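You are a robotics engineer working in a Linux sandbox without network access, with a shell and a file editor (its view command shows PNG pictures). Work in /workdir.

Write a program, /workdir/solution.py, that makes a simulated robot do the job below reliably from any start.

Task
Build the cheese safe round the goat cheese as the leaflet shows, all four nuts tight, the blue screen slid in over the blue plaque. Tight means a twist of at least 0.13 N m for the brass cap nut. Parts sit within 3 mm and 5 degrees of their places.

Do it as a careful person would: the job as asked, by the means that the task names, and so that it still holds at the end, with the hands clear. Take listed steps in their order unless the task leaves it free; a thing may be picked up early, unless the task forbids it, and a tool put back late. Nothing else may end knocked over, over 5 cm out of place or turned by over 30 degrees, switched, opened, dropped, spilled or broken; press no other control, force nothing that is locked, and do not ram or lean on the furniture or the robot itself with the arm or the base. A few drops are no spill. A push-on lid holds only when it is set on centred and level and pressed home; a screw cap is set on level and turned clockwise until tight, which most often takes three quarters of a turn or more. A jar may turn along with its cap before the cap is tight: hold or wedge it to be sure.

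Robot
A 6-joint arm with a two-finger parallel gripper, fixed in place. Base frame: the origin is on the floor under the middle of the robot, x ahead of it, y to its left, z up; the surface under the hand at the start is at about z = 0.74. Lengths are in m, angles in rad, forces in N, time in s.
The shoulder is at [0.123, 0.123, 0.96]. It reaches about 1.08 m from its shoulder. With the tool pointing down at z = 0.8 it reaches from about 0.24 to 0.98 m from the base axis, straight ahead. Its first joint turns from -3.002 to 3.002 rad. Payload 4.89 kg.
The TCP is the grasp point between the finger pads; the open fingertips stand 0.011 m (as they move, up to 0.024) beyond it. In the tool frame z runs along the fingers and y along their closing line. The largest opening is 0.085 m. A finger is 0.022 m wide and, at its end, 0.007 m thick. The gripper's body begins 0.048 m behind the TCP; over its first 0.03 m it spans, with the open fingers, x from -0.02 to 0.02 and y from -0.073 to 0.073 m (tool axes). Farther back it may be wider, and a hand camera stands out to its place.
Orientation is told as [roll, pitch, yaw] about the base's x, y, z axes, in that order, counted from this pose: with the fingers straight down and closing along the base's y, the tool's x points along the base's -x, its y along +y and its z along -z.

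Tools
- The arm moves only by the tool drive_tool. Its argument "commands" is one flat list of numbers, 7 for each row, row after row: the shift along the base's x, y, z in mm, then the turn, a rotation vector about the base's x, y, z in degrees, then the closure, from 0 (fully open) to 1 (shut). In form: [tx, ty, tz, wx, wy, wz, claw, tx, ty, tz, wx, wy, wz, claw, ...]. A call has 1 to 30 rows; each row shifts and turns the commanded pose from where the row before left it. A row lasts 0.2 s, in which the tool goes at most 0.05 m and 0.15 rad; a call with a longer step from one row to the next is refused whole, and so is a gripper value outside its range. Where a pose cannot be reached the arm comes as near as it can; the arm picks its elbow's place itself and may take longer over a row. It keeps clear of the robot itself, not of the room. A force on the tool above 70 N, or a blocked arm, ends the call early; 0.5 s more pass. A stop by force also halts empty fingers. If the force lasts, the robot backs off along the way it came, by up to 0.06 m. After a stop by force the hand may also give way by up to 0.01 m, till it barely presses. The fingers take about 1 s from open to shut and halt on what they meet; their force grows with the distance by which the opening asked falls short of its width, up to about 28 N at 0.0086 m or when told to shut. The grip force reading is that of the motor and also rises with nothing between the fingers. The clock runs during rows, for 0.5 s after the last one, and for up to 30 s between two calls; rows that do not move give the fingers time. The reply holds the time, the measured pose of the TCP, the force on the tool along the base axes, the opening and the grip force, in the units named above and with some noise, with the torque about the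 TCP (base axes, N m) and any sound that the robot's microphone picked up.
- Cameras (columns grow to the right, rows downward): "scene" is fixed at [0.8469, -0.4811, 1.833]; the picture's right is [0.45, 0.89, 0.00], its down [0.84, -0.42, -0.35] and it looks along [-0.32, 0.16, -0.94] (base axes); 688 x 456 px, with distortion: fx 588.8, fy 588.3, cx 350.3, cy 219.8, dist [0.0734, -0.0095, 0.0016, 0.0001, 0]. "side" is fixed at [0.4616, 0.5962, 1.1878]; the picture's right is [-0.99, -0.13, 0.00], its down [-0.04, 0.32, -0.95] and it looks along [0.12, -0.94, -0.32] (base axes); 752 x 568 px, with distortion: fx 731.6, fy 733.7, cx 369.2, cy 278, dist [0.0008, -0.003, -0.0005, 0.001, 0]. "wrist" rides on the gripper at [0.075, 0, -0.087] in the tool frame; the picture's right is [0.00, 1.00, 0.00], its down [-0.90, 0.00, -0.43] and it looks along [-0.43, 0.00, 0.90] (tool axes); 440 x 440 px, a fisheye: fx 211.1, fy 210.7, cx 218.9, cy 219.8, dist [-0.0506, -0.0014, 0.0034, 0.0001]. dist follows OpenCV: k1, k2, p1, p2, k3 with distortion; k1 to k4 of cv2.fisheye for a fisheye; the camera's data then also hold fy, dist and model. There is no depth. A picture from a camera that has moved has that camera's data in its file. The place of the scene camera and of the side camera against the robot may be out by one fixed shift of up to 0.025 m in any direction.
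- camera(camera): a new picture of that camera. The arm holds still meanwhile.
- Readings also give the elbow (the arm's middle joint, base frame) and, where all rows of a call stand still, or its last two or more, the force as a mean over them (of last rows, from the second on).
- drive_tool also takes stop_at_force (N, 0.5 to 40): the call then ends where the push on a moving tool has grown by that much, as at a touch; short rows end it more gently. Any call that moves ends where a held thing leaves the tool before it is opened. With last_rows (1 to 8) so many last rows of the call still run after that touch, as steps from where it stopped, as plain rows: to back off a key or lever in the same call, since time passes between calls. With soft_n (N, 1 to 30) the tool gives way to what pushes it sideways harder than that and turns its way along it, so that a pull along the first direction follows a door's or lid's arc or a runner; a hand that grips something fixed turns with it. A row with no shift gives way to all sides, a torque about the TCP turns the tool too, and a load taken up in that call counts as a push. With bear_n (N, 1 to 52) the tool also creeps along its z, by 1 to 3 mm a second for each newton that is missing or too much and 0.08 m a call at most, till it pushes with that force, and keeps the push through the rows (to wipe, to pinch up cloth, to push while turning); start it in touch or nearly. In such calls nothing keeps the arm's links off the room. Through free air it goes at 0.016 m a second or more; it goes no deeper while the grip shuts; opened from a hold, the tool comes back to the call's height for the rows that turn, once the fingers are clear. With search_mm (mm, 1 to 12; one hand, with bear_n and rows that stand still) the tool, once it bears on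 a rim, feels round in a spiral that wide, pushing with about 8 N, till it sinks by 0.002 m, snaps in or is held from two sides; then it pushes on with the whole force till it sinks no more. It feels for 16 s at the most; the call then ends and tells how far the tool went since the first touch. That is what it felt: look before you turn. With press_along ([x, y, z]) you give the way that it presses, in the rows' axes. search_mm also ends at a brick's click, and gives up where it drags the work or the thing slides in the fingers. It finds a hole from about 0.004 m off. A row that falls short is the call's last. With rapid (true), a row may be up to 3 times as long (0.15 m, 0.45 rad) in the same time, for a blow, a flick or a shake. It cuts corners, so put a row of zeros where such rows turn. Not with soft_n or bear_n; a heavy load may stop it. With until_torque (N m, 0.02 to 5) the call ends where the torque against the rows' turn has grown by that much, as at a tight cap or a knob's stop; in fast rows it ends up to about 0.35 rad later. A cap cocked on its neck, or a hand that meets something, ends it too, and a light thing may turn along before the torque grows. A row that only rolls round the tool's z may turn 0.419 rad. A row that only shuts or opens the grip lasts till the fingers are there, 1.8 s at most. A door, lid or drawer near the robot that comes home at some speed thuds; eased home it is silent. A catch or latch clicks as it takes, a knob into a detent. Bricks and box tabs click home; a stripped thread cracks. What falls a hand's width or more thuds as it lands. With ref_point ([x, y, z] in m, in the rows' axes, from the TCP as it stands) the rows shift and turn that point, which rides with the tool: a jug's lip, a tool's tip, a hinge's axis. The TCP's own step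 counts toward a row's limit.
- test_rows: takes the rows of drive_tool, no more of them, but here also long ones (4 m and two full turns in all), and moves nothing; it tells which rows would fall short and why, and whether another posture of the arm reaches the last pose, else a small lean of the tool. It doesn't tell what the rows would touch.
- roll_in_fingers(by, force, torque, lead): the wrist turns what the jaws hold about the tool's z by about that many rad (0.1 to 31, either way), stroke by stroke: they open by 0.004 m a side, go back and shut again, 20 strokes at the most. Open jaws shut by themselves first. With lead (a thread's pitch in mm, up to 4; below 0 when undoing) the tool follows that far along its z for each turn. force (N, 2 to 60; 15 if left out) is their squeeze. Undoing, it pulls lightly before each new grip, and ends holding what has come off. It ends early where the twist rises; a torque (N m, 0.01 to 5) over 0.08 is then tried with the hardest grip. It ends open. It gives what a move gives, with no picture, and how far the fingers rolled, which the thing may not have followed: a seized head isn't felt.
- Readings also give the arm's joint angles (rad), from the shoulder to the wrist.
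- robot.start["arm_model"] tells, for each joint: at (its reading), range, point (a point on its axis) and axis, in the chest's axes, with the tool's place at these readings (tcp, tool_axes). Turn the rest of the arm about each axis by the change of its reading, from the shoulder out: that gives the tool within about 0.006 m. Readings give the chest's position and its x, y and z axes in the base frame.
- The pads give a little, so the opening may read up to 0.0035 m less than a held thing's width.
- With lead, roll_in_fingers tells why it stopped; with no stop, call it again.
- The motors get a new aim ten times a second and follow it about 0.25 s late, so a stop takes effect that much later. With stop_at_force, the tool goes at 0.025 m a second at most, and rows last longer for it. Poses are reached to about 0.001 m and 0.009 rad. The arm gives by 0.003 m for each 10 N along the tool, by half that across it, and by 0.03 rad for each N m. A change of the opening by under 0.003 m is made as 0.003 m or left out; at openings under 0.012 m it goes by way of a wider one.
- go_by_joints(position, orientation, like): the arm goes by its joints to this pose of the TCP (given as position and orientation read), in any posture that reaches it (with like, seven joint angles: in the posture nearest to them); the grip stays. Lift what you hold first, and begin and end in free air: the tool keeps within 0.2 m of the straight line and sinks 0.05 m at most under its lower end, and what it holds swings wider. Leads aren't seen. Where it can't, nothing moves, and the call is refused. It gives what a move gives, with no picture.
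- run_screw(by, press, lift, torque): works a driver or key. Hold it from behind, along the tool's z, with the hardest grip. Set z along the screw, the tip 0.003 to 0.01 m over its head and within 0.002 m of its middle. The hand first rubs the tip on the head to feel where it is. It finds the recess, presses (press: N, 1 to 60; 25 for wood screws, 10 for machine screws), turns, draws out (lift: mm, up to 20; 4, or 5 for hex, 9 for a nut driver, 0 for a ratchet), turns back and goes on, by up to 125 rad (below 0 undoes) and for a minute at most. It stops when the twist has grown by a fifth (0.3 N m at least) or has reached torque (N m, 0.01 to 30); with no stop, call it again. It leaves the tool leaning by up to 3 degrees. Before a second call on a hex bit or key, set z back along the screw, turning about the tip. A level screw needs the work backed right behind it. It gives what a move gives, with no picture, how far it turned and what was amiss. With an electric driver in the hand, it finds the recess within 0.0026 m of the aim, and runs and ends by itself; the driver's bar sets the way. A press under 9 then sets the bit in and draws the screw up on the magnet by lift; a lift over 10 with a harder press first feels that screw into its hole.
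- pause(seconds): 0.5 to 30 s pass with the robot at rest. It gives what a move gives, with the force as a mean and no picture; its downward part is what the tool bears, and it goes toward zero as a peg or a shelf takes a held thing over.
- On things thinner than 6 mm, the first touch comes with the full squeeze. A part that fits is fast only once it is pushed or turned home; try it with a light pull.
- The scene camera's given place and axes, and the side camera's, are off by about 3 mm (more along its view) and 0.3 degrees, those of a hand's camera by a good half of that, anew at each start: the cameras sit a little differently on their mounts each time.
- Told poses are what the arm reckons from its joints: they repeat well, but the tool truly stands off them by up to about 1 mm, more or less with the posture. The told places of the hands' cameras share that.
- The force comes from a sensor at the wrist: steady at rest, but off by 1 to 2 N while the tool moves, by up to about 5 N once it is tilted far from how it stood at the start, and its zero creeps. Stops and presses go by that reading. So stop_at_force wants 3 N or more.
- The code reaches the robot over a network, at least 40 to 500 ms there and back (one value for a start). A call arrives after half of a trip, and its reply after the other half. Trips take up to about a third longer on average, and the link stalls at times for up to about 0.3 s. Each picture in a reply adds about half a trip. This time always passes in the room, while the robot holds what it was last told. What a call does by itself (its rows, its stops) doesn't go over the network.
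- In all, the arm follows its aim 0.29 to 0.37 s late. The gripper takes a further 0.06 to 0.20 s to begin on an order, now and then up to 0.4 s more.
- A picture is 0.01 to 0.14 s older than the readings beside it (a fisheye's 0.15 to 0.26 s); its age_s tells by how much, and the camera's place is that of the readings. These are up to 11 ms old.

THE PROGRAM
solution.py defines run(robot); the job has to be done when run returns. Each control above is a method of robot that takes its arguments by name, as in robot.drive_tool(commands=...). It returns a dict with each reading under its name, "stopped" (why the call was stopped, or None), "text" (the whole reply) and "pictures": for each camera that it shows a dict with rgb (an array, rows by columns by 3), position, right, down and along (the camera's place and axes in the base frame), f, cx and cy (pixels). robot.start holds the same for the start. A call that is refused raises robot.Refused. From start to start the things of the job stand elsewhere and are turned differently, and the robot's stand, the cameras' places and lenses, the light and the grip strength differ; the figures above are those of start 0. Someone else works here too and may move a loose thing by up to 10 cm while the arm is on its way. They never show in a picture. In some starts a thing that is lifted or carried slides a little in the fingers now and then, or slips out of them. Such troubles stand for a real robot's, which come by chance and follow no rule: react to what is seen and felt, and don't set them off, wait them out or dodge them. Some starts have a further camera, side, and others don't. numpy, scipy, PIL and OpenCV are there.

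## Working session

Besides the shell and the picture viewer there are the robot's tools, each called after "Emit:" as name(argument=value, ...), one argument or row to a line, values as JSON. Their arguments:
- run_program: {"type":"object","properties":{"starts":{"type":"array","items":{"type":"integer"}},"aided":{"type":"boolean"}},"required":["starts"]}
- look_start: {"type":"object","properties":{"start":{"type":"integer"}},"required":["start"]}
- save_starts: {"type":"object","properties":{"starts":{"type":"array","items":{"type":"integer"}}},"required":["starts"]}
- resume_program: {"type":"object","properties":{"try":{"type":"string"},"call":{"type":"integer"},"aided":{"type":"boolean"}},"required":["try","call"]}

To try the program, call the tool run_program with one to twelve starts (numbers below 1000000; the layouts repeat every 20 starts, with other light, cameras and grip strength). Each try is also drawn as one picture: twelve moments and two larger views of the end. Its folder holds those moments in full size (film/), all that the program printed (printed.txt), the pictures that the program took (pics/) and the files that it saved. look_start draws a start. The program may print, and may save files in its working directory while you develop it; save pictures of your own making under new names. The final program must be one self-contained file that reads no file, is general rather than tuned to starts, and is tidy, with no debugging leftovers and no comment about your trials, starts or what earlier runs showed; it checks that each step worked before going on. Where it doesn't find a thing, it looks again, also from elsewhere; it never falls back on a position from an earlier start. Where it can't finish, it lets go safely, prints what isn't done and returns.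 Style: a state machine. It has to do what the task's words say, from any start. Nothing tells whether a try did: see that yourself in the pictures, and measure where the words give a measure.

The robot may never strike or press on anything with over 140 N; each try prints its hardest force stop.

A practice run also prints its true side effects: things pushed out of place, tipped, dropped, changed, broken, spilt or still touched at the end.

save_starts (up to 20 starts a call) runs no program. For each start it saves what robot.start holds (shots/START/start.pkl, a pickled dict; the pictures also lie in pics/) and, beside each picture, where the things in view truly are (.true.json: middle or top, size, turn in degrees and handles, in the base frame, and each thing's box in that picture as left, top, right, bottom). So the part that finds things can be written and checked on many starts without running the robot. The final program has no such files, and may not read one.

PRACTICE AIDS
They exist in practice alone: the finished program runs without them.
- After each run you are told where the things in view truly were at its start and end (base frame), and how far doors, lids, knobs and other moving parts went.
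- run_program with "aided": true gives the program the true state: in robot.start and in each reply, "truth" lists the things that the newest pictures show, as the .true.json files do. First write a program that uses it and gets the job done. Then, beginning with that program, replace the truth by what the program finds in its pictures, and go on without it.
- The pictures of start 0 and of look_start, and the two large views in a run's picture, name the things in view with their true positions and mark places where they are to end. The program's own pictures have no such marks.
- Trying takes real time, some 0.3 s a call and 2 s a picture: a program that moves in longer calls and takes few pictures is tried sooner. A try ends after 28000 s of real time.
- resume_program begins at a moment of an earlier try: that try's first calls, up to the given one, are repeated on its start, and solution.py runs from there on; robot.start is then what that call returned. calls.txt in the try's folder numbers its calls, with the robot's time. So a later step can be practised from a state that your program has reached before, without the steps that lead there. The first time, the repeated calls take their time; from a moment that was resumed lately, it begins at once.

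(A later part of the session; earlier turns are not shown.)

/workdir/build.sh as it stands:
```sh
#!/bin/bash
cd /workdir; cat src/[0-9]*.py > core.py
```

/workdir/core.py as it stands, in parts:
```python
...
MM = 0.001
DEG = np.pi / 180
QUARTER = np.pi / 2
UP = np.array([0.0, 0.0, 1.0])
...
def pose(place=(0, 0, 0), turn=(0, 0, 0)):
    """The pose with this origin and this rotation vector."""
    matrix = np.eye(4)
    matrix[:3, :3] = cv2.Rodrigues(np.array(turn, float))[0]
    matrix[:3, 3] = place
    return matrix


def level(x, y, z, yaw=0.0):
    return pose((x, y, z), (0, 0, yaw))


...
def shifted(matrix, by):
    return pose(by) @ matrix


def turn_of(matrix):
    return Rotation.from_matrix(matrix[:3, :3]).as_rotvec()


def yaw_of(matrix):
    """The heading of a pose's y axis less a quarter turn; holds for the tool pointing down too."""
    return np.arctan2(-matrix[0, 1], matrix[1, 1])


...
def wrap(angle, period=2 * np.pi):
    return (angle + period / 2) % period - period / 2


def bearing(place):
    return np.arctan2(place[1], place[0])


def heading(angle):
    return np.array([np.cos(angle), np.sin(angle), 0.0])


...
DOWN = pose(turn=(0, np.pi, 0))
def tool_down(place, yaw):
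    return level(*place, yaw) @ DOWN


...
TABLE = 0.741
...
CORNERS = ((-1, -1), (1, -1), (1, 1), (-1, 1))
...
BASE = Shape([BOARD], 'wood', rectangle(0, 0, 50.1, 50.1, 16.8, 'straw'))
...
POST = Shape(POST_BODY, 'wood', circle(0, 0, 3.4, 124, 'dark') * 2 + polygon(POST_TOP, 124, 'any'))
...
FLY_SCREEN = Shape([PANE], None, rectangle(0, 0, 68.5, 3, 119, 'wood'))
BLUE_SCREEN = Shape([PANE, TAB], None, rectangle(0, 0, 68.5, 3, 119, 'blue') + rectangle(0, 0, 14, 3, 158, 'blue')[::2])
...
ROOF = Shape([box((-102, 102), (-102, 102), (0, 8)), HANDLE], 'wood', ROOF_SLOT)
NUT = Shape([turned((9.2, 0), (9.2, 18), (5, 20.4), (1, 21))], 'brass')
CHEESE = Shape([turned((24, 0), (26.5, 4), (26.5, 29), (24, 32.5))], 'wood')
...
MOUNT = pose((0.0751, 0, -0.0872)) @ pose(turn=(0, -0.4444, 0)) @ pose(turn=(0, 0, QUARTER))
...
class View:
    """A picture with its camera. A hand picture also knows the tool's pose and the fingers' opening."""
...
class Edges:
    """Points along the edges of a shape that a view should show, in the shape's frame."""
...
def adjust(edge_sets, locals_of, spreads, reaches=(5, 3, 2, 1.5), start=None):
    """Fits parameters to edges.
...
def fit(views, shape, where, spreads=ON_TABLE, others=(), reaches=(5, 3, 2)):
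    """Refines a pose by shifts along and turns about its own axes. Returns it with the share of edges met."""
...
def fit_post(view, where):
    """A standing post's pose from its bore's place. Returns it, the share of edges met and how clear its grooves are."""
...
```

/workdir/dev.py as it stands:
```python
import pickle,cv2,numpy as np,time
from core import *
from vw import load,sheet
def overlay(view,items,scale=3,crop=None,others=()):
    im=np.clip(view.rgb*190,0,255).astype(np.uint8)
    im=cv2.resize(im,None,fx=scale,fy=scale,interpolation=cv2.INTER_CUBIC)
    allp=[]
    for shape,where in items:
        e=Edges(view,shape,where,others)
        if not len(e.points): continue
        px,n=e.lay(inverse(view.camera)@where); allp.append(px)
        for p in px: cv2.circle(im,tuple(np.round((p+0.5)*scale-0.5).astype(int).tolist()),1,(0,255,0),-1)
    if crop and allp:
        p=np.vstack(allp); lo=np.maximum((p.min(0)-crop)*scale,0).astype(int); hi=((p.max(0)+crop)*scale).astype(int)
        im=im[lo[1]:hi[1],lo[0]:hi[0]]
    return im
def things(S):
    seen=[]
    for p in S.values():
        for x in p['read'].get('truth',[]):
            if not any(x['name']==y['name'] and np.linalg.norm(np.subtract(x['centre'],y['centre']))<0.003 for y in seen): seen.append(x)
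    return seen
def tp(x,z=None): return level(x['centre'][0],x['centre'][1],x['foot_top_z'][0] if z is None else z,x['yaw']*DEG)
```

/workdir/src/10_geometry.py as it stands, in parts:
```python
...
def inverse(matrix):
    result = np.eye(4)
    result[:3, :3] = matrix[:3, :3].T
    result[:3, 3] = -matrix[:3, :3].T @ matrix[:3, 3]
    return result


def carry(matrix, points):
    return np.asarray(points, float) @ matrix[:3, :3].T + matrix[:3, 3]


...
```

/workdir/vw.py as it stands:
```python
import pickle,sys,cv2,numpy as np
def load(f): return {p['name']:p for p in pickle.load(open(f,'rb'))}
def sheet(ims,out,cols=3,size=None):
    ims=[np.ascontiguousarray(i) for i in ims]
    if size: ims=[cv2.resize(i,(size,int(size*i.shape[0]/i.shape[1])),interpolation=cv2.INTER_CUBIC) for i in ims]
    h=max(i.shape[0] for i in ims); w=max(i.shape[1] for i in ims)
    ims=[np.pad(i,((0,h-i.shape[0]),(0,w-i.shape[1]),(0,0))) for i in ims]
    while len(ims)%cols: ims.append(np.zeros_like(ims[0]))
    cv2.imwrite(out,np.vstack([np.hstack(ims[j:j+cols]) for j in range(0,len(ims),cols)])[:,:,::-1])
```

```bash
cd /workdir && cat lib0.py t_cal.py solution.py truth.py; ls runs runs/004_start0; cat start0/pics/000_scene.true.json 2>/dev/null | head -50; ls shots/0 shots/0/pics
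```

```text
import numpy as np, pickle, os, time
from scipy.spatial.transform import Rotation as Rot
R0=np.diag([-1.,1.,-1.])
def Rz(a): return Rot.from_euler('z',a).as_matrix()
class A:
    def __init__(s,robot):
        s.r=robot; s.last=robot.start; s.claw=0; s.shots=[]
    def pose(s):
        return np.array(s.last['position']), Rot.from_euler('xyz',s.last['orientation']).as_matrix()@R0
    def go(s,p,R=None,claw=None,step=45,hold=0,**kw):
        p0,Ra=s.pose()
        if R is None: R=Ra
        if claw is not None: s.claw=claw
        d=(np.array(p)-p0)*1000; w=Rot.from_matrix(R@Ra.T).as_rotvec()
        if abs(w[2])>1.5:
            j=s.last['joint angles']; j1=j[0]+np.arctan2(p[1],p[0])-np.arctan2(p0[1],p0[0])
            if abs(j[6]+(j1-j[0])-w[2])>3.0: w=w*(1-2*np.pi/np.linalg.norm(w))
        n=int(max(1,np.ceil(np.linalg.norm(d)/step),np.ceil(np.linalg.norm(w)/0.14)))
        rows=[list(d/n)+list(np.degrees(w)/n)+[s.claw]]*n+[[0]*6+[s.claw]]*hold
        for i in range(0,len(rows),30):
            s.last=s.r.drive_tool(commands=[float(x) for r in rows[i:i+30] for x in r],**kw)
            if s.last['stopped']: print('STOP',s.last['stopped']); break
        return s.last
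    def pic(s,name,cam='wrist'):
        r=s.r.camera(camera=cam)
        p=dict(r['pictures'][cam]); p['name']=name; p['read']={k:v for k,v in r.items() if k not in('pictures',)}
        s.shots.append(p); return p
    def save(s): pickle.dump(s.shots,open('shots.pkl','wb'))
from dev import *
np.set_printoptions(suppress=True,linewidth=200,precision=2)
def calib(pics,base,shape,use_read=False):
    vals=None
    for stage in ((6,4,3),(2,1.5,1.5)):
        mount=MOUNT if vals is None else MOUNT@pose(vals[:3],vals[3:6])
        now=base if vals is None else base@level(vals[6],vals[7],0,vals[8])
        views=[View(p,0.085,mount) for p in pics]
        if use_read:
            for v,p in zip(views,pics): v.tool=readpose(p); v.camera=v.tool@mount
        E=[Edges(v,shape,now) for v in views]
        vals,share=adjust(E,lambda t:[inverse(v.tool@MOUNT@pose(t[:3],t[3:6]))@base@level(t[6],t[7],0,t[8]) for v in views],[2*MM]*3+[0.003]*3+[0.02,0.02,0.2],stage,vals)
    return vals,share
def readpose(p):
    pos,ori,j=p['pose']; T=np.eye(4); T[:3,:3]=Rotation.from_euler('xyz',ori).as_matrix(); T[:3,3]=pos; return T@DOWN
if __name__=='__main__':
  out={}
  for s in range(10):
    S=load(f'runs/004_start{s}/shots.pkl'); T=things(S)
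    base=tp([x for x in T if x['name']=='cheese safe base'][0])
    for ur in (False,True):
        names=['cal0','cal1','cal2','cal3','calhigh']
        t0=time.time(); vals,share=calib([S[n] for n in names],base,BASE,ur); t0=time.time()-t0
        mount=MOUNT@pose(vals[:3],vals[3:6]); b=base@level(vals[6],vals[7],0,vals[8])
        res=[]
        for n in names+['survey0','survey1','survey2']:
            v=View(S[n],0.085,mount)
            if ur: v.camera=readpose(S[n])@mount
            w,sh=fit([v],BASE,b); res.append([*((w[:2,3]-b[:2,3])*1000),wrap(yaw_of(w)-yaw_of(b))*1000])
        res=np.array(res)
        print(s,ur,vals*1000,'%.2f %.1fs'%(share,t0),'rms cal',np.sqrt((res[:5]**2).mean(0)),'sur',np.sqrt((res[5:]**2).mean(0)))
        if not ur: out[s]=(mount,b)
  pickle.dump(out,open('cal004.pkl','wb'))
import numpy as np, pickle, os, time
from scipy.spatial.transform import Rotation as Rot
R0=np.diag([-1.,1.,-1.])
def Rz(a): return Rot.from_euler('z',a).as_matrix()
class A:
    def __init__(s,robot):
        s.r=robot; s.last=robot.start; s.claw=0; s.shots=[]
    def pose(s):
        return np.array(s.last['position']), Rot.from_euler('xyz',s.last['orientation']).as_matrix()@R0
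    def go(s,p,R=None,claw=None,step=45,hold=0,**kw):
        p0,Ra=s.pose()
        if R is None: R=Ra
        if claw is not None: s.claw=claw
        d=(np.array(p)-p0)*1000; w=Rot.from_matrix(R@Ra.T).as_rotvec()
        if abs(w[2])>1.5:
            j=s.last['joint angles']; j1=j[0]+np.arctan2(p[1],p[0])-np.arctan2(p0[1],p0[0])
            if abs(j[6]+(j1-j[0])-w[2])>3.0: w=w*(1-2*np.pi/np.linalg.norm(w))
        n=int(max(1,np.ceil(np.linalg.norm(d)/step),np.ceil(np.linalg.norm(w)/0.14)))
        rows=[list(d/n)+list(np.degrees(w)/n)+[s.claw]]*n+[[0]*6+[s.claw]]*hold
        for i in range(0,len(rows),30):
            s.last=s.r.drive_tool(commands=[float(x) for r in rows[i:i+30] for x in r],**kw)
            if s.last['stopped']: print('STOP',s.last['stopped']); break
        return s.last
    def pic(s,name,cam='wrist'):
        r=s.r.camera(camera=cam)
        p=dict(r['pictures'][cam]); p['name']=name; p['read']={k:v for k,v in r.items() if k not in('pictures',)}
        s.shots.append(p); return p
    def save(s): pickle.dump(s.shots,open('shots.pkl','wb'))
def run(robot):
    a=A(robot)
    seen=[]
    def note(T):
        for x in T:
            if not any(x['name']==y['name'] and np.linalg.norm(np.subtract(x['centre'],y['centre']))<0.003 for y in seen): seen.append(x)
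    note(robot.start['truth'])
    get=lambda n:[x for x in seen if x['name']==n]
    def pic(n,c='wrist'):
        p=a.pic(n,c); p['width']=a.last['gripper_width']; p['pose']=(a.last['position'],a.last['orientation'],a.last['joint angles']); note(p['read']['truth'])
    p0,_=a.pose(); b=np.array(get('cheese safe base')[0]['centre']); by=get('cheese safe base')[0]['yaw']
    a.go([p0[0],p0[1],1.12],Rz(np.arctan2(p0[1],p0[0]))@R0,hold=1); pic('first'); pic('scene','scene')
    br=np.arctan2(b[1],b[0]); rad=np.clip(np.hypot(b[0],b[1])+0.1,0.55,0.72)
    order=[-1,0,1] if np.arctan2(p0[1],p0[0])<br else [1,0,-1]
    for k in order:
        t=br+k*0.55
        a.go([rad*np.cos(t),rad*np.sin(t),1.12],Rz(t)@R0,hold=1); pic('survey%d'%(k+1))
    y0=np.radians((by-np.degrees(br)+45)%90-45)+br
    a.go([b[0],b[1],1.06],Rz(y0)@R0,hold=1); pic('calhigh')
    j1=a.last['joint angles'][0]
    for k in range(4):
        a.go([b[0],b[1],0.93],Rz(j1+np.radians(-135+90*k))@R0,hold=1); pic('cal%d'%k)
    def look(name,c,z,yaw,off=0.0):
        R=Rz(yaw)@R0
        p=np.array([c[0],c[1],z])+R[:,0]*off
        q,_=a.pose()
        if q[2]<0.95: a.go([q[0],q[1],0.96])
        a.go([p[0],p[1],max(z,0.96)],R)
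        if z<0.96: a.go(p,R)
        pic(name)
    near=lambda y,c:np.radians((y-np.degrees(np.arctan2(c[1],c[0]))+45)%90-45)+np.arctan2(c[1],c[0])
    for k,p in enumerate(get('grooved post')[:4]):
        look('post%d'%k,p['centre'],0.93,near(p['yaw'],p['centre']),-0.03)
    f=get('fly screen'); c=np.mean([x['centre'] for x in f],0)
    look('rack',c,0.96,near(f[0]['yaw'],c),-0.03)
    p=get('slotted roof board')[0]; look('roof',p['centre'],0.93,near(p['yaw'],p['centre']),-0.03)
    p=get('dry goat cheese')[0]; look('cheese',p['centre'],0.86,np.arctan2(p['centre'][1],p['centre'][0]),-0.03)
    for k,p in enumerate(get('brass cap nut')[:2]):
        look('nut%d'%k,p['centre'],0.92,np.arctan2(p['centre'][1],p['centre'][0]),-0.03)
    a.go([b[0],b[1],1.0])
    for k in range(12):
        a.last=robot.drive_tool(commands=[0,0,-3 if k%6<3 else 3,0,0,0,0]+[0]*7); print(a.last['position'],a.last['orientation'])
    a.save()
import json,pickle,numpy as np
def truth(i):
    out=[]
    for c in ('scene','side','wrist'):
        for x in json.load(open(f'/workdir/shots/{i}/pics/000_{c}.true.json'))['things']:
            if not any(x['name']==y['name'] and np.linalg.norm(np.subtract(x['centre'],y['centre']))<0.003 for y in out): out.append(x)
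    return out
if __name__=='__main__':
  for i in range(20):
    t=truth(i)
    b=[x for x in t if x['name']=='cheese safe base'][0]
    print(i,len(t),'base',b['centre'][:2],b['yaw'],'brg %.0f'%np.degrees(np.arctan2(b['centre'][1],b['centre'][0])),end=' | ')
    for x in t:
        if x['name'] in('screen holder','slotted roof board','dry goat cheese'): print(x['name'][:4],x['centre'][:2],x['yaw'],end=' ')
    P=np.array([x['centre'][:2] for x in t if 'post' in x['name']])
    N=np.array([x['centre'][:2] for x in t if 'nut' in x['name']])
    from scipy.spatial.distance import pdist,cdist
    print('| pp %.3f nn %.3f pn %.3f rmax %.2f rmin %.2f'%(pdist(P).min(),pdist(N).min(),cdist(P,N).min(),max(np.hypot(*x['centre'][:2]) for x in t),min(np.hypot(*x['centre'][:2]) for x in t)), set(x['name'] for x in t)-{'cheese safe base','screen holder','slotted roof board','dry goat cheese','grooved post','brass cap nut','fly screen','blue sliding screen'})
runs:
002_start0
003_start0
004_start0
004_start1
004_start2
004_start3
004_start4
004_start5
004_start6
004_start7
004_start8
004_start9

runs/004_start0:
calls.txt
film
film.png
pics
printed.txt
shots.pkl
solution.py
shots/0:
pics
start.pkl

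shots/0/pics:
000_scene.json
000_scene.png
000_scene.true.json
000_side.json
000_side.png
000_side.true.json
000_wrist.json
000_wrist.png
000_wrist.true.json
```

View /workdir/start0/pics/000_scene.png

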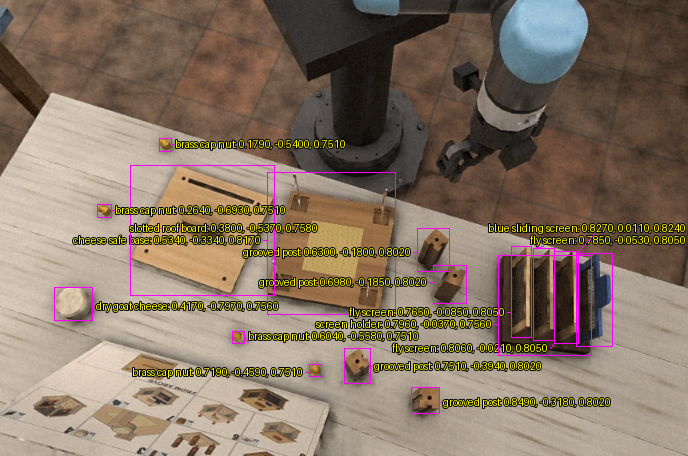

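```bash
cd /workdir && python3 truth.py; python3 -c "
import json
t=json.load(open('shots/0/pics/000_scene.true.json'))
for k,v in t.items():
    if k!='things': print(k,v)
for x in t['things']: print(x)
"; cat runs/004_start0/calls.txt | head -12; python3 - <<'E'
import pickle
s=pickle.load(open('/workdir/shots/0/start.pkl','rb'))
print(s.keys()); print(s['arm_model'])
E
```

```text
0 16 base [0.534, -0.334] -126.0 brg -32 | slot [0.38, -0.537] -136.0 dry  [0.417, -0.797] 143.0 scre [0.796, -0.037] -123.0 | pp 0.068 nn 0.152 pn 0.072 rmax 0.91 rmin 0.57 set()
1 16 base [0.349, -0.443] 46.0 brg -52 | slot [0.212, -0.676] -140.0 dry  [0.101, -0.803] 118.0 scre [0.699, -0.217] -128.0 | pp 0.061 nn 0.040 pn 0.085 rmax 0.94 rmin 0.56 set()
2 15 base [0.448, -0.315] -38.0 brg -35 | slot [0.258, -0.547] -120.0 dry  [0.134, -0.705] 38.0 | pp 0.067 nn 0.112 pn 0.149 rmax 0.83 rmin 0.54 set()
3 16 base [0.481, -0.004] -93.0 brg -0 | slot [0.406, -0.256] -179.0 dry  [0.482, -0.462] -138.0 scre [0.456, 0.358] -88.0 | pp 0.075 nn 0.130 pn 0.065 rmax 0.85 rmin 0.48 set()
4 16 base [0.428, -0.361] 47.0 brg -40 | slot [0.201, -0.518] -137.0 dry  [0.272, -0.695] -97.0 scre [0.631, -0.122] -126.0 | pp 0.197 nn 0.077 pn 0.075 rmax 0.87 rmin 0.56 set()
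5 16 base [0.507, -0.387] 131.0 brg -37 | slot [0.351, -0.585] -134.0 dry  [0.122, -0.713] 175.0 scre [0.718, -0.106] -111.0 | pp 0.077 nn 0.112 pn 0.155 rmax 0.91 rmin 0.46 set()
6 16 base [0.337, -0.4] -62.0 brg -50 | slot [0.173, -0.625] 137.0 dry  [0.288, -0.896] 160.0 scre [0.609, -0.199] -136.0 | pp 0.076 nn 0.125 pn 0.095 rmax 0.94 rmin 0.46 set()
7 16 base [0.492, -0.486] -133.0 brg -45 | slot [0.287, -0.676] -141.0 dry  [0.157, -0.831] 121.0 scre [0.758, -0.188] -156.0 | pp 0.093 nn 0.088 pn 0.049 rmax 0.92 rmin 0.68 set()
8 16 base [0.432, 0.106] -97.0 brg 14 | slot [0.424, -0.264] -84.0 dry  [0.383, -0.469] 46.0 | pp 0.148 nn 0.051 pn 0.146 rmax 0.84 rmin 0.37 {'leaflet'}
9 15 base [0.511, -0.375] -147.0 brg -36 | slot [0.326, -0.553] -130.0 dry  [0.079, -0.676] 75.0 | pp 0.117 nn 0.172 pn 0.059 rmax 0.91 rmin 0.60 set()
10 15 base [0.423, 0.179] 83.0 brg 23 | slot [0.417, -0.07] -82.0 dry  [0.39, -0.323] -139.0 | pp 0.113 nn 0.079 pn 0.066 rmax 0.85 rmin 0.42 set()
11 16 base [0.522, -0.341] -147.0 brg -33 | slot [0.324, -0.614] -138.0 dry  [0.14, -0.708] 107.0 scre [0.712, -0.068] -136.0 | pp 0.085 nn 0.060 pn 0.397 rmax 0.86 rmin 0.53 set()
12 15 base [0.412, -0.505] 133.0 brg -51 | slot [0.173, -0.616] 46.0 dry  [0.017, -0.732] 20.0 | pp 0.109 nn 0.074 pn 0.125 rmax 0.86 rmin 0.46 set()
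13 15 base [0.403, -0.348] -38.0 brg -41 | slot [0.199, -0.557] -133.0 dry  [0.118, -0.73] 148.0 | pp 0.071 nn 0.103 pn 0.059 rmax 0.81 rmin 0.53 set()
14 16 base [0.411, -0.494] -142.0 brg -50 | slot [0.18, -0.628] -130.0 dry  [0.061, -0.766] -91.0 | pp 0.077 nn 0.058 pn 0.293 rmax 0.95 rmin 0.59 {'leaflet'}
15 16 base [0.36, -0.332] 147.0 brg -43 | slot [0.166, -0.519] -115.0 dry  [0.123, -0.803] -1.0 scre [0.572, -0.064] -124.0 | pp 0.065 nn 0.056 pn 0.140 rmax 0.83 rmin 0.46 set()
16 16 base [0.457, -0.332] -136.0 brg -36 | slot [0.212, -0.448] -127.0 dry  [0.109, -0.602] 58.0 | pp 0.106 nn 0.067 pn 0.061 rmax 0.89 rmin 0.38 {'leaflet'}
17 16 base [0.365, -0.371] -126.0 brg -45 | slot [0.125, -0.525] -128.0 dry  [0.18, -0.735] 9.0 scre [0.539, -0.143] -133.0 | pp 0.069 nn 0.093 pn 0.095 rmax 0.79 rmin 0.52 set()
18 15 base [0.398, -0.386] -136.0 brg -44 | slot [0.202, -0.54] -135.0 dry  [0.378, -0.673] -63.0 | pp 0.078 nn 0.085 pn 0.056 rmax 0.80 rmin 0.41 set()
19 16 base [0.525, -0.395] -27.0 brg -37 | slot [0.267, -0.499] 135.0 dry  [0.182, -0.647] 148.0 scre [0.808, -0.153] -116.0 | pp 0.059 nn 0.061 pn 0.304 rmax 0.84 rmin 0.48 set()
time_s 0.0
{'name': 'cheese safe base', 'centre': [0.534, -0.334, 0.817], 'size': [0.208, 0.208, 0.154], 'yaw': -126.0, 'tilt': 0, 'foot_top_z': [0.74, 0.894], 'box': [267, 172, 395, 314]}
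{'name': 'grooved post', 'centre': [0.751, -0.394, 0.802], 'size': [0.03, 0.03, 0.124], 'yaw': 8.0, 'tilt': 0, 'foot_top_z': [0.74, 0.864], 'box': [344, 348, 370, 383]}
{'name': 'grooved post', 'centre': [0.63, -0.18, 0.802], 'size': [0.03, 0.03, 0.124], 'yaw': -70.0, 'tilt': 0, 'foot_top_z': [0.74, 0.864], 'box': [417, 228, 449, 271]}
{'name': 'grooved post', 'centre': [0.849, -0.318, 0.802], 'size': [0.03, 0.03, 0.124], 'yaw': -121.0, 'tilt': 0, 'foot_top_z': [0.74, 0.864], 'box': [411, 387, 439, 413]}
{'name': 'grooved post', 'centre': [0.698, -0.185, 0.802], 'size': [0.03, 0.03, 0.124], 'yaw': 131.0, 'tilt': 0, 'foot_top_z': [0.74, 0.864], 'box': [433, 265, 466, 303]}
{'name': 'fly screen', 'centre': [0.765, -0.085, 0.805], 'size': [0.137, 0.006, 0.119], 'yaw': -33.0, 'tilt': 0, 'foot_top_z': [0.745, 0.864], 'box': [511, 246, 531, 337]}
{'name': 'fly screen', 'centre': [0.785, -0.053, 0.805], 'size': [0.137, 0.006, 0.119], 'yaw': -33.0, 'tilt': 0, 'foot_top_z': [0.745, 0.864], 'box': [533, 248, 554, 340]}
{'name': 'fly screen', 'centre': [0.806, -0.021, 0.805], 'size': [0.137, 0.006, 0.119], 'yaw': -33.0, 'tilt': 0, 'foot_top_z': [0.745, 0.864], 'box': [554, 251, 578, 343]}
{'name': 'blue sliding screen', 'centre': [0.827, 0.011, 0.824], 'size': [0.137, 0.006, 0.158], 'yaw': -33.0, 'tilt': 0, 'foot_top_z': [0.745, 0.903], 'box': [576, 253, 612, 346]}
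{'name': 'slotted roof board', 'centre': [0.38, -0.537, 0.758], 'size': [0.204, 0.204, 0.037], 'yaw': -136.0, 'tilt': 0, 'foot_top_z': [0.74, 0.777], 'box': [130, 165, 274, 295]}
{'name': 'dry goat cheese', 'centre': [0.417, -0.797, 0.756], 'size': [0.054, 0.054, 0.033], 'yaw': 143.0, 'tilt': 0, 'foot_top_z': [0.74, 0.773], 'box': [54, 287, 92, 320]}
{'name': 'brass cap nut', 'centre': [0.264, -0.693, 0.751], 'size': [0.019, 0.018, 0.021], 'yaw': -140.0, 'tilt': 0, 'foot_top_z': [0.74, 0.761], 'box': [97, 204, 111, 217]}
{'name': 'brass cap nut', 'centre': [0.719, -0.459, 0.751], 'size': [0.019, 0.018, 0.021], 'yaw': 135.0, 'tilt': 0, 'foot_top_z': [0.74, 0.761], 'box': [309, 364, 321, 376]}
{'name': 'brass cap nut', 'centre': [0.179, -0.54, 0.751], 'size': [0.019, 0.018, 0.021], 'yaw': 160.0, 'tilt': 0, 'foot_top_z': [0.74, 0.761], 'box': [159, 138, 171, 151]}
{'name': 'brass cap nut', 'centre': [0.604, -0.558, 0.751], 'size': [0.019, 0.018, 0.021], 'yaw': -9.0, 'tilt': 0, 'foot_top_z': [0.74, 0.761], 'box': [232, 331, 244, 343]}
{'name': 'screen holder', 'centre': [0.796, -0.037, 0.756], 'size': [0.15, 0.16, 0.032], 'yaw': -123.0, 'tilt': 0, 'foot_top_z': [0.74, 0.772], 'box': [498, 255, 591, 355]}
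1 1.4 s drive_tool
2 1.7 s camera
3 2.0 s camera
4 4.1 s drive_tool
5 4.3 s camera
6 7.4 s drive_tool
7 7.6 s camera
8 10.7 s drive_tool
9 10.9 s camera
10 14.0 s drive_tool
11 14.2 s camera
12 19.3 s drive_tool
dict_keys(['stopped', 'text', 'time', 'position', 'orientation', 'force', 'ft_torque', 'gripper_width', 'gripper_force', 'joint angles', 'elbow', 'chest position', 'chest axes', 'pictures', 'arm_model'])
{'at': [-0.47002, 0.13038, 0.0, 1.61949, 1.75144, 1.57115, -0.47316], 'range': [[-2.96706, 2.96706], [-1.65806, 1.95477], [0.0, 0.0], [0.03491, 2.86234], [-1.15192, 4.76475], [-2.96706, 2.96706], [-3.05433, 3.05433]], 'point': [[0.06, 0.0, 0.0], [0.1225, 0.123, 0.0], [0.1225, 0.123, 0.0], [0.1124, -0.0188, 0.4214], [0.4563, -0.1935, 0.3516], [0.5139, -0.0803, 0.3516], [0.6031, -0.1257, 0.2518]], 'axis': [[0.0, 0.0, 1.0], [0.453, 0.8915, 0.0], [0.0, 0.0, 0.0], [0.453, 0.8915, 0.0], [-0.453, -0.8915, 0.0], [-0.8915, 0.453, -0.0016], [0.0013, -0.001, -1.0]], 'slides': [False, False, False, False, False, False, False], 'tcp': [0.6033, -0.1258, 0.1097], 'tool_axes': [[-1.0, -0.003, -0.0013], [-0.003, 1.0, -0.001], [0.0013, -0.001, -1.0]]}
```

```bash
cd /workdir && ls runs/004_start0/pics | head -5; cat runs/004_start0/pics/*wrist.json | head -c 900; python3 - <<'E'
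import pickle
for i in range(20):
    s=pickle.load(open(f'/workdir/shots/{i}/start.pkl','rb'))
    print(i,s['chest position'],s['chest axes'][0],s['arm_model']['point'][0],s['position'],s['orientation'],list(s['pictures']))
E
python3 - <<'E'
import sys; sys.path.insert(0,'/workdir')
from dev import *
for s in range(10):
    S=load(f'runs/004_start{s}/shots.pkl'); T=things(S)
    L=[x for x in T if x['name']=='leaflet'][0]; Lp=tp(L)
    out=[]
    for x in T:
        if x is L: continue
        p=carry(inverse(Lp),x['centre'])
        d=np.hypot(max(abs(p[0])-0.21,0),max(abs(p[1])-0.097,0))
        if d<0.13: out.append((x['name'][:12],np.round(p[:2]*1000).astype(int).tolist()))
    print(s,L['centre'],L['yaw'],out)
E
```

```text
000_scene.json
000_scene.png
000_side.json
000_side.png
000_wrist.json
{"position": [0.5287, -0.1262, 1.1566], "right": [-0.0029, 1.0, -0.0004], "down": [0.9017, 0.0028, 0.4322], "along": [0.4322, 0.0008, -0.9017], "f": 211.1, "cx": 218.9, "cy": 219.8, "fy": 210.7, "dist": [-0.0506, -0.0014, 0.0034, 0.0001], "model": "fisheye", "age_s": 0.212}{"position": [0.5306, -0.1108, 1.2068], "right": [0.2042, 0.9789, 0.0008], "down": [0.8846, -0.185, 0.4282], "along": [0.4193, -0.0867, -0.9037], "f": 211.1, "cx": 218.9, "cy": 219.8, "fy": 210.7, "dist": [-0.0506, -0.0014, 0.0034, 0.0001], "model": "fisheye", "age_s": 0.182}{"position": [0.6449, -0.0056, 1.2073], "right": [0.0102, 1.0, 0.0], "down": [0.9003, -0.0091, 0.4353], "along": [0.4353, -0.0044, -0.9003], "f": 211.1, "cx": 218.9, "cy": 219.8, "fy": 210.7, "dist": [-0.0506, -0.0014, 0.0034, 0.0001], "model": "fisheye", "age_s": 0.204}{"position": [0.5481, -0.3427, 1.2076], "right": [0.5304, 0.8478, 0.0021], "dow0 [-0.0001, 0.0001, 0.96] [1.0, 0.0, 0.0] [0.06, 0.0, 0.0] [0.6032, -0.1257, 1.0699] [-0.002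, -0.002, 0.003] ['scene', 'wrist', 'side']
1 [0.0001, 0.0001, 0.9601] [1.0, 0.0, 0.0] [0.06, 0.0, 0.0] [0.3663, -0.2413, 1.0527] [0.0, 0.0, 0.0] ['scene', 'wrist', 'side']
2 [0.0002, 0.0, 0.9601] [1.0, 0.0, 0.0] [0.06, 0.0, 0.0] [0.1304, -0.5841, 1.0907] [0.0, 0.0, 0.0] ['scene', 'wrist', 'side']
3 [0.0, 0.0001, 0.96] [1.0, 0.0, 0.0] [0.06, 0.0, 0.0] [0.4587, 0.4079, 1.0809] [0.002, 0.0, 0.0] ['scene', 'wrist', 'side']
4 [0.0, -0.0001, 0.9599] [1.0, -0.0002, 0.0] [0.06, 0.0, 0.0] [0.5129, -0.2159, 1.0316] [0.0, 0.0, 0.0] ['scene', 'wrist', 'side']
5 [0.0, -0.0001, 0.9599] [1.0, -0.0002, 0.0] [0.06, 0.0, 0.0] [0.5356, -0.1144, 0.991] [0.0, 0.0, 0.0] ['scene', 'wrist', 'side']
6 [0.0, 0.0, 0.9599] [1.0, -0.0002, 0.0] [0.06, 0.0, 0.0] [0.4259, -0.1466, 1.0857] [0.0, 0.0, 0.0] ['scene', 'wrist', 'side']
7 [-0.0001, 0.0002, 0.9599] [1.0, -0.0002, 0.0] [0.06, 0.0, 0.0] [0.5533, -0.1871, 0.9948] [0.0, 0.0, 0.0] ['scene', 'wrist', 'side']
8 [0.0, -0.0001, 0.9601] [1.0, 0.0004, 0.0] [0.06, 0.0, 0.0] [0.4617, -0.0687, 1.0248] [-0.003, 0.0, 0.002] ['scene', 'wrist', 'side']
9 [0.0001, 0.0002, 0.9602] [1.0, 0.0, 0.0] [0.06, 0.0, 0.0] [0.2647, -0.4438, 0.9963] [0.0, 0.0, 0.0] ['scene', 'wrist', 'side']
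10 [0.0001, 0.0, 0.96] [1.0, 0.0004, 0.0] [0.06, 0.0, 0.0] [0.5036, -0.2662, 1.0776] [0.0, 0.0, 0.0] ['scene', 'wrist', 'side']
11 [0.0001, -0.0, 0.96] [1.0, 0.0, 0.0] [0.06, 0.0, 0.0] [0.5, -0.1, 0.9972] [0.002, 0.002, -0.002] ['scene', 'wrist', 'side']
12 [0.0, 0.0001, 0.9598] [1.0, -0.0002, 0.0] [0.06, 0.0, 0.0] [-0.1404, -0.7631, 1.0399] [0.0, 0.0, 0.0] ['scene', 'wrist', 'side']
13 [0.0, 0.0001, 0.96] [1.0, 0.0, 0.0] [0.06, 0.0, 0.0] [0.1838, -0.5876, 1.0775] [-0.002, 0.0, -0.002] ['scene', 'wrist', 'side']
14 [0.0, -0.0001, 0.9601] [1.0, 0.0, 0.0] [0.06, 0.0, 0.0] [0.4653, -0.4422, 1.049] [0.002, -0.002, -0.002] ['scene', 'wrist', 'side']
15 [-0.0001, 0.0001, 0.96] [1.0, 0.0, 0.0] [0.06, 0.0, 0.0] [0.5194, -0.3358, 1.0064] [0.0, 0.0, 0.0] ['scene', 'wrist', 'side']
16 [-0.0001, -0.0002, 0.9599] [1.0, 0.0, 0.0] [0.06, 0.0, 0.0] [0.3786, -0.5021, 1.0725] [0.0, 0.0, -0.002] ['scene', 'wrist', 'side']
17 [0.0001, -0.0001, 0.9599] [1.0, -0.0002, 0.0] [0.06, 0.0, 0.0] [0.4828, -0.1241, 1.0761] [0.002, 0.002, -0.001] ['scene', 'wrist', 'side']
18 [0.0, 0.0, 0.9599] [1.0, -0.0002, 0.0] [0.06, 0.0, 0.0] [0.0497, -0.5586, 1.0345] [0.0, 0.0, 0.0] ['scene', 'wrist', 'side']
19 [-0.0001, 0.0, 0.9599] [1.0, -0.0002, 0.0] [0.06, 0.0, 0.0] [0.634, 0.0977, 1.027] [0.0, 0.0, -0.002] ['scene', 'wrist', 'side']
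0 [0.714, -0.679, 0.873] -132.0 [('grooved post', [-237, -163]), ('dry goat che', [286, -142]), ('brass cap nu', [-167, -143]), ('brass cap nu', [-16, -163])]
1 [0.63, -0.717, 0.873] -141.0 [('brass cap nu', [38, -190]), ('brass cap nu', [285, -49])]
2 [0.693, -0.68, 0.873] -131.0 [('grooved post', [-100, -148]), ('grooved post', [-164, -171]), ('brass cap nu', [234, -189]), ('brass cap nu', [89, -163])]
3 [0.837, 0.007, 0.873] -98.0 [('grooved post', [74, -155]), ('brass cap nu', [130, -190]), ('brass cap nu', [273, -204])]
4 [0.596, -0.691, 0.873] -133.0 [('grooved post', [-300, -125]), ('grooved post', [-107, -164]), ('brass cap nu', [-41, -200]), ('brass cap nu', [7, -140])]
5 [0.769, -0.591, 0.873] -134.0 [('grooved post', [3, -136]), ('brass cap nu', [158, -143]), ('brass cap nu', [267, -167])]
6 [0.584, -0.719, 0.873] -130.0 [('grooved post', [-263, -178]), ('dry goat che', [326, -113]), ('brass cap nu', [-8, -153]), ('brass cap nu', [-169, -167]), ('brass cap nu', [110, -195])]
7 [0.73, -0.745, 0.873] -129.0 [('grooved post', [-258, -130]), ('grooved post', [-26, -165]), ('brass cap nu', [-74, -171]), ('brass cap nu', [32, -180]), ('brass cap nu', [119, -196])]
8 [0.834, -0.045, 0.873] -95.0 [('grooved post', [-67, -200]), ('brass cap nu', [256, -204])]
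9 [0.781, -0.611, 0.873] -145.0 [('grooved post', [72, -186]), ('brass cap nu', [13, -178]), ('brass cap nu', [329, -80])]
```

```bash
cd /workdir && cat > src/50_arm.py <<'E'


# ---------------------------------------------------------------- the arm

AXIS = np.array([0.06, 0.0])
WRIST_OFFSET = 0.1335
TWIST_LIMIT = 2.9


def swing_at(place):
    """The first joint's angle with the tool pointing down at this place."""
    offset = place[:2] - AXIS
    return bearing(offset) - np.arcsin(WRIST_OFFSET / max(np.linalg.norm(offset), 0.2))


def twist_of(tool):
    """The last joint's angle for a tool that points roughly down."""
    return wrap(swing_at(tool[:3, 3] - 0.24 * tool[:3, 2]) - yaw_of(tool))


def lean_of(tool):
    """The turn, in its own axes, by which a tool leans from pointing down."""
    return turn_of(inverse(tool_down(tool[:3, 3], yaw_of(tool))) @ tool)


def spare_reach(tool):
    """How much farther out the arm could hold the tool in this attitude."""
    wrist = tool[:3, 3] - 0.2415 * tool[:3, 2]
    radius = np.linalg.norm(wrist[:2] - AXIS)
    return min(0.925 - 0.2 * max(wrist[2] - 1.04, 0) - 0.4 * max(wrist[2] - 1.2, 0) - radius, radius - 0.24)


def attainable(tool):
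    return abs(twist_of(tool)) < TWIST_LIMIT and spare_reach(tool) > 0


def between(start, goal, share):
    """A pose on the straight way between two poses."""
    change = inverse(start) @ goal
    return start @ pose(share * change[:3, 3], share * turn_of(change))


def swung(start, goal, share):
    """A pose on an arc round the arm's axis that keeps the last joint within its range."""
    def terms(tool):
        offset = tool[:2, 3] - AXIS
        twist = twist_of(tool)
        slip = wrap(swing_at(tool[:3, 3]) - yaw_of(tool) - twist)
        return np.array([np.linalg.norm(offset), bearing(offset), tool[2, 3], twist + slip, *lean_of(tool)])

    radius, angle, z, twist, *lean = terms(start) * (1 - share) + terms(goal) * share
    place = np.array([*AXIS, z]) + radius * heading(angle)
    return tool_down(place, swing_at(place) - twist) @ pose(turn=lean)


def way(path, start, goal, step, eased=True):
    """Poses along a path, at most a step apart, that start and end gently."""
    coarse = [path(start, goal, share) for share in np.linspace(0, 1, 9)]
    changes = [inverse(a) @ b for a, b in zip(coarse, coarse[1:])]
    length = 8 * max(max(np.linalg.norm(change[:3, 3]) / step, np.linalg.norm(turn_of(change)) / 0.135) for change in changes)
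    count = int(length) + 1
    speeds = np.array([0.3, 0.7] + [1.0] * (count - 1) + [0.7, 0.3] if eased and count > 1 else [1.0] * count)
    return [path(start, goal, share) for share in np.cumsum(speeds) / speeds.sum()]


class Arm:
    """Moves the tool through poses and keeps the newest readings."""

    def __init__(self, robot):
        self.robot, self.reading = robot, robot.start
        self.aim, self.closure = self.told, 0.0

    @property
    def told(self):
        turn = Rotation.from_euler('xyz', self.reading['orientation']).as_rotvec()
        return pose(self.reading['position'], turn) @ DOWN

    @property
    def opening(self):
        return self.reading['gripper_width']

    def drive(self, poses, **options):
        """Goes through these poses, one a row. Tells whether nothing stopped the arm."""
        for first in range(0, len(poses), 30):
            rows = []
            for where in poses[first:first + 30]:
                rows += [*((where - self.aim)[:3, 3] / MM), *(turn_of(where @ inverse(self.aim)) / DEG), self.closure]
                self.aim = where
            self.reading = self.robot.drive_tool(commands=[round(float(value), 4) for value in rows], **options)
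            if self.reading['stopped']:
                self.aim = self.told
                return False
        return True

    def move(self, goal, step=0.04):
        return self.drive(way(between, self.aim, goal, step))

    def creep(self, goal, force, step=2 * MM):
        """Goes slowly and stops at a touch. Tells whether the goal was reached without one."""
        return self.drive(way(between, self.aim, goal, step, eased=False), stop_at_force=force)

    def route(self, goal, height):
        """Poses that rise to a height, swing over the goal and sink to it."""
        above_start, above_goal = (shifted(where, UP * max(height - where[2, 3], 0)) for where in (self.aim, goal))
        poses = []
        for path, start, end in ((between, self.aim, above_start), (swung, above_start, above_goal), (between, above_goal, goal)):
            if not np.allclose(start, end, atol=1e-4):
                poses += way(path, start, end, 0.044)
        return poses or [goal]

    def set_opening(self, opening):
        self.closure = float(np.interp(opening / MM, (0, 8.4, 17.1, 25.2, 42.3, 64.4, 85), (1, 0.9, 0.8, 0.7, 0.5, 0.25, 0)))

    def grip(self, opening):
        self.set_opening(opening)
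        self.drive([self.aim] * 3)

    def picture(self, camera='wrist'):
        return self.robot.camera(camera=camera)['pictures'][camera]
E
cat > devshim.py <<'E'


# ================================================================ DEV
import pickle, time
np.set_printoptions(suppress=True, linewidth=200, precision=2)
class Rec:
    def __init__(s, robot):
        s.r=robot; s.start=robot.start; s.Refused=robot.Refused; s.shots=[]; s.n=0; s.last=robot.start; s.truth=list(robot.start.get('truth',[])); s.tag=''
        s.f=open('log.txt','w')
    def log(s,*a): print(*a,file=s.f,flush=True)
    def __getattr__(s,name):
        def call(**kw):
            s.n+=1
            r=getattr(s.r,name)(**kw)
            if name=='camera':
                p=dict(r['pictures'][kw['camera']]); p['name']='%d'%s.n; p['tag']=s.tag; p['read']={k:v for k,v in r.items() if k!='pictures'}; p['width']=s.last['gripper_width']; p['last']={k:v for k,v in s.last.items() if k!='pictures'}
                s.shots.append(p)
                if 'truth' in r: s.truth=r['truth']
            elif name!='test_rows':
                s.last=r
                c=kw.get('commands'); o={k:v for k,v in kw.items() if k!='commands'}
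                t=r['text']; extra=' | '.join(l for l in t.split('\n') if not l.startswith(('time','position','orientation','force:','ft_torque','gripper_','joint','elbow','chest','truth','mean force')))
                s.log('  #%d'%s.n,name,len(c)//7 if c else '',o or '',r['position'],r['orientation'],'F',r.get('mean force',r['force']),'T',r['ft_torque'],'w',r['gripper_width'],r['gripper_force'],'STOP '+r['stopped'] if r['stopped'] else '',extra[:400])
            return r
        return call
    def save(s): pickle.dump(s.shots,open('shots.pkl','wb'))
def tp(x): return level(x['centre'][0],x['centre'][1],x['foot_top_z'][0],x['yaw']*DEG)
E
cat > x1.py <<'E'
def calibrate(pics, base):
    values=None
    for stage in ((6,4,3),(2,1.5,1.5)):
        mount=MOUNT if values is None else MOUNT@pose(values[:3],values[3:6])
        now=base if values is None else base@level(*values[6:])
        views=[View(p,0.085,mount) for p in pics]
        E=[Edges(v,BASE,now) for v in views]
        values,share=adjust(E,lambda t:[inverse(v.tool@MOUNT@pose(t[:3],t[3:6]))@base@level(*t[6:]) for v in views],[2*MM]*3+[0.003]*3+[0.02,0.02,1.5*MM,0.2],stage,values)
    return MOUNT@pose(values[:3],values[3:6]), base@level(*values[6:])
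def run(robot):
    R=Rec(robot)
    try: main(R)
    finally: R.save()
def main(R):
    arm=Arm(R); T0=list(R.truth); get=lambda n:[tp(x) for x in T0 if x['name']==n]
    base=get('cheese safe base')[0]; base[2,3]=TABLE
    go=lambda g,h=1.04: arm.drive(arm.route(g,h))
    c=base[:3,3]; pics=[]
    go(tool_down((c[0],c[1],1.06),bearing(c))); pics.append(arm.picture())
    for k in range(4):
        go(tool_down((c[0],c[1],0.93),swing_at(c)+(-135+90*k)*DEG),0.93); pics.append(arm.picture())
    mount,base=calibrate(pics,base); floor=base[2,3]; R.log('cal',base[:3,3]*1000,yaw_of(base)/DEG)
    white=View(pics[0],0.085).white
    def look(tag):
        R.tag=tag; v=View(arm.picture(),arm.opening,mount,white); d=inverse(arm.aim)@v.tool
        R.log(' look',tag,'tool-aim',d[:3,3]*1000,turn_of(d)*1000); return v
    def tr(name):
        for x in R.truth:
            if x['name']==name: R.log('   truth',name,carry(inverse(base),x['centre'])*1000,'yaw',wrap(x['yaw']*DEG-yaw_of(base))/DEG,'tilt',x['tilt'],x['foot_top_z'])
    def facing(where,period):
        b=bearing(where[:3,3]); return b+wrap(yaw_of(where)-b,period)
    def transfer(name,where,held,seat,entry,wide,narrow,force=5,fitbase=True):
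        nonlocal base
        grasp=where@inverse(held)
        arm.set_opening(wide); go(shifted(grasp,UP*0.05),0.96); look(name+'_pre')
        arm.creep(grasp,6,5*MM); v=look(name+'_at'); arm.grip(narrow); arm.drive([arm.aim]*2); v=look(name+'_shut'); held=inverse(v.tool)@where
        arm.move(shifted(arm.aim,UP*0.04),0.02); look(name+'_lift'); tr(name)
        hover=shifted(base@seat,UP*(entry+0.010))@inverse(held)
        go(hover,floor+0.19-(held[2,3]*-1)); v=look(name+'_hover'); tr(name)
        v.screens.append((SH[name],v.tool@held))
        if fitbase:
            b,sh=fit([v],BASE,base,(2*MM,2*MM,1e-6,1e-6,1e-6,0.02),[(s,base@w) for s,w in built],(3,2)); R.log(' base fit',carry(inverse(base),b[:3,3])*1000,wrap(yaw_of(b)-yaw_of(base))/DEG,sh); base=b
        off=inverse(v.tool)@arm.aim
        goal=base@seat@inverse(held); goal=shifted(goal,(arm.aim-v.tool)[:3,3]*0)
        ok=arm.creep(shifted(goal,UP*(entry-0.006)),force,1.5*MM); look(name+'_entered')
        if ok: ok=arm.creep(shifted(goal,UP*0.007),8,5*MM)
        if ok: ok=arm.creep(shifted(goal,UP*-0.006),4,1*MM)
        R.log(' height over seat',(arm.told-goal)[2,3]*1000); look(name+'_down'); tr(name)
        return goal
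    SH={'grooved post':POST,'dry goat cheese':CHEESE,'fly screen':FLY_SCREEN,'slotted roof board':ROOF,'brass cap nut':NUT,'blue sliding screen':BLUE_SCREEN}
    built=[]
    def leave(name,wide,seat):
        arm.grip(wide); arm.move(shifted(arm.aim,UP*0.06),0.02); look(name+'_left'); tr(name); built.append((SH[name],seat))
    for k,p in enumerate(get('grooved post')):
        go(tool_down(p[:3,3]*(1,1,0)+(0,0,0.93),facing(p,QUARTER))@pose((-0.03,0,0)),0.96); v=look('post_find')
        p[2,3]=floor; p,sh,cl=fit_post(v,p); R.log('post',p[:3,3]*1000,yaw_of(p)/DEG,sh,cl)
        i,j=CORNERS[k]; seat=level(i*0.08,j*0.08,0.012,k*QUARTER)
        helds=[inverse(tool_down((0,0,0.117),q*QUARTER)) for q in range(4)]
        held=min(helds,key=lambda h:abs(twist_of(p@inverse(h)))+abs(twist_of(base@seat@inverse(h))))
        transfer('grooved post',p,held,seat,0.142,0.05,0.0); leave('grooved post',0.05,seat)
    p=get('dry goat cheese')[0]; p[2,3]=floor; p=level(*p[:3,3],bearing(p[:3,3]))
    seat=level(0,0,0.0168,facing(base,QUARTER)-yaw_of(base))
    transfer('dry goat cheese',p,inverse(tool_down((0,0,0.027),0)),seat,0.0,0.085,0.0505); leave('dry goat cheese',0.075,seat)
    c=base[:3,3]; go(tool_down((c[0],c[1],0.93),facing(base,QUARTER))); look('posts_top')
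    go(tool_down((c[0],c[1],0.98),facing(base,QUARTER))); look('posts_top2')
    for k,p in enumerate(get('fly screen')):
        go(tool_down(p[:3,3]*(1,1,0)+(0,0,0.95),facing(p,np.pi)),0.96); v=look('screen_find')
        p[2,3]=floor+0.005; p,sh=fit([v],FLY_SCREEN,p,(3*MM,3*MM,1e-6,1e-6,1e-6,0.05),reaches=(3,2)); R.log('screen',p[:3,3]*1000,yaw_of(p)/DEG,sh)
        opts=[(inverse(tool_down((x,0,0.119-0.015+0.0238),q*np.pi)),level(0,0,0,(k+1)*QUARTER)@level(0,-0.08,0.016,f*np.pi)) for q in (0,1) for f in (0,1) for x in ((0,) if k<2 else (-0.043,0.043))]
        held,seat=min(opts,key=lambda o:abs(twist_of(p@inverse(o[0])))+abs(twist_of(base@o[1]@inverse(o[0]))))
        transfer('fly screen',p,held,seat,0.120,0.02,0.0); leave('fly screen',0.025,seat)
    pickle.dump((mount,base,white),open('state.pkl','wb'))
E
cat > mk.sh <<'E'
#!/bin/bash
cd /workdir; ./build.sh; cat core.py devshim.py "$@" > solution.py; python3 -m py_compile solution.py
E
chmod +x mk.sh; ./mk.sh x1.py
```

```text
(no output)
```

Emit:
run_program(
  starts=[0],
  aided=true,
)

```text
start 0: the program ran to its end; ended at 298 s after 169 calls; force stops 0; side effects: none; picture: runs/005_start0/film.png
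truly, at the start (base frame, m): cheese safe base middle [0.534, -0.334, 0.817], turned -126.0 degrees; grooved post middle [0.751, -0.394, 0.802], turned 8.0 degrees; grooved post middle [0.63, -0.18, 0.802], turned -70.0 degrees; grooved post middle [0.849, -0.318, 0.802], turned -121.0 degrees; grooved post middle [0.698, -0.185, 0.802], turned 131.0 degrees; fly screen middle [0.765, -0.085, 0.805], turned -33.0 degrees; fly screen middle [0.785, -0.053, 0.805], turned -33.0 degrees; fly screen middle [0.806, -0.021, 0.805], turned -33.0 degrees; blue sliding screen middle [0.827, 0.011, 0.824], turned -33.0 degrees; slotted roof board middle [0.38, -0.537, 0.758], turned -136.0 degrees; dry goat cheese middle [0.417, -0.797, 0.756], turned 143.0 degrees; brass cap nut middle [0.264, -0.693, 0.751], turned -140.0 degrees; brass cap nut middle [0.719, -0.459, 0.751], turned 135.0 degrees; brass cap nut middle [0.179, -0.54, 0.751], turned 160.0 degrees; brass cap nut middle [0.604, -0.558, 0.751], turned -9.0 degrees; screen holder middle [0.796, -0.037, 0.756], turned -123.0 degrees
truly, at the end (base frame, m): cheese safe base middle [0.534, -0.334, 0.817], turned -126.0 degrees; grooved post middle [0.516, -0.222, 0.82], turned -126.0 degrees; grooved post middle [0.422, -0.351, 0.82], turned -39.0 degrees; grooved post middle [0.551, -0.447, 0.816], turned 53.0 degrees; grooved post middle [0.646, -0.316, 0.82], turned 129.0 degrees; fly screen middle [0.488, -0.411, 0.909], turned -30.0 degrees; fly screen middle [0.591, -0.391, 0.918], turned -126.0 degrees; fly screen middle [0.577, -0.264, 0.919], turned -37.0 degrees; blue sliding screen middle [0.827, 0.011, 0.824], turned -33.0 degrees; slotted roof board middle [0.38, -0.537, 0.758], turned -136.0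 degrees; dry goat cheese middle [0.536, -0.335, 0.774], turned 169.0 degrees; brass cap nut middle [0.264, -0.693, 0.751], turned -140.0 degrees; brass cap nut middle [0.719, -0.459, 0.751], turned 135.0 degrees; brass cap nut middle [0.179, -0.54, 0.751], turned 160.0 degrees; brass cap nut middle [0.604, -0.558, 0.751], turned -9.0 degrees; screen holder middle [0.796, -0.037, 0.756], turned -123.0 degrees
```

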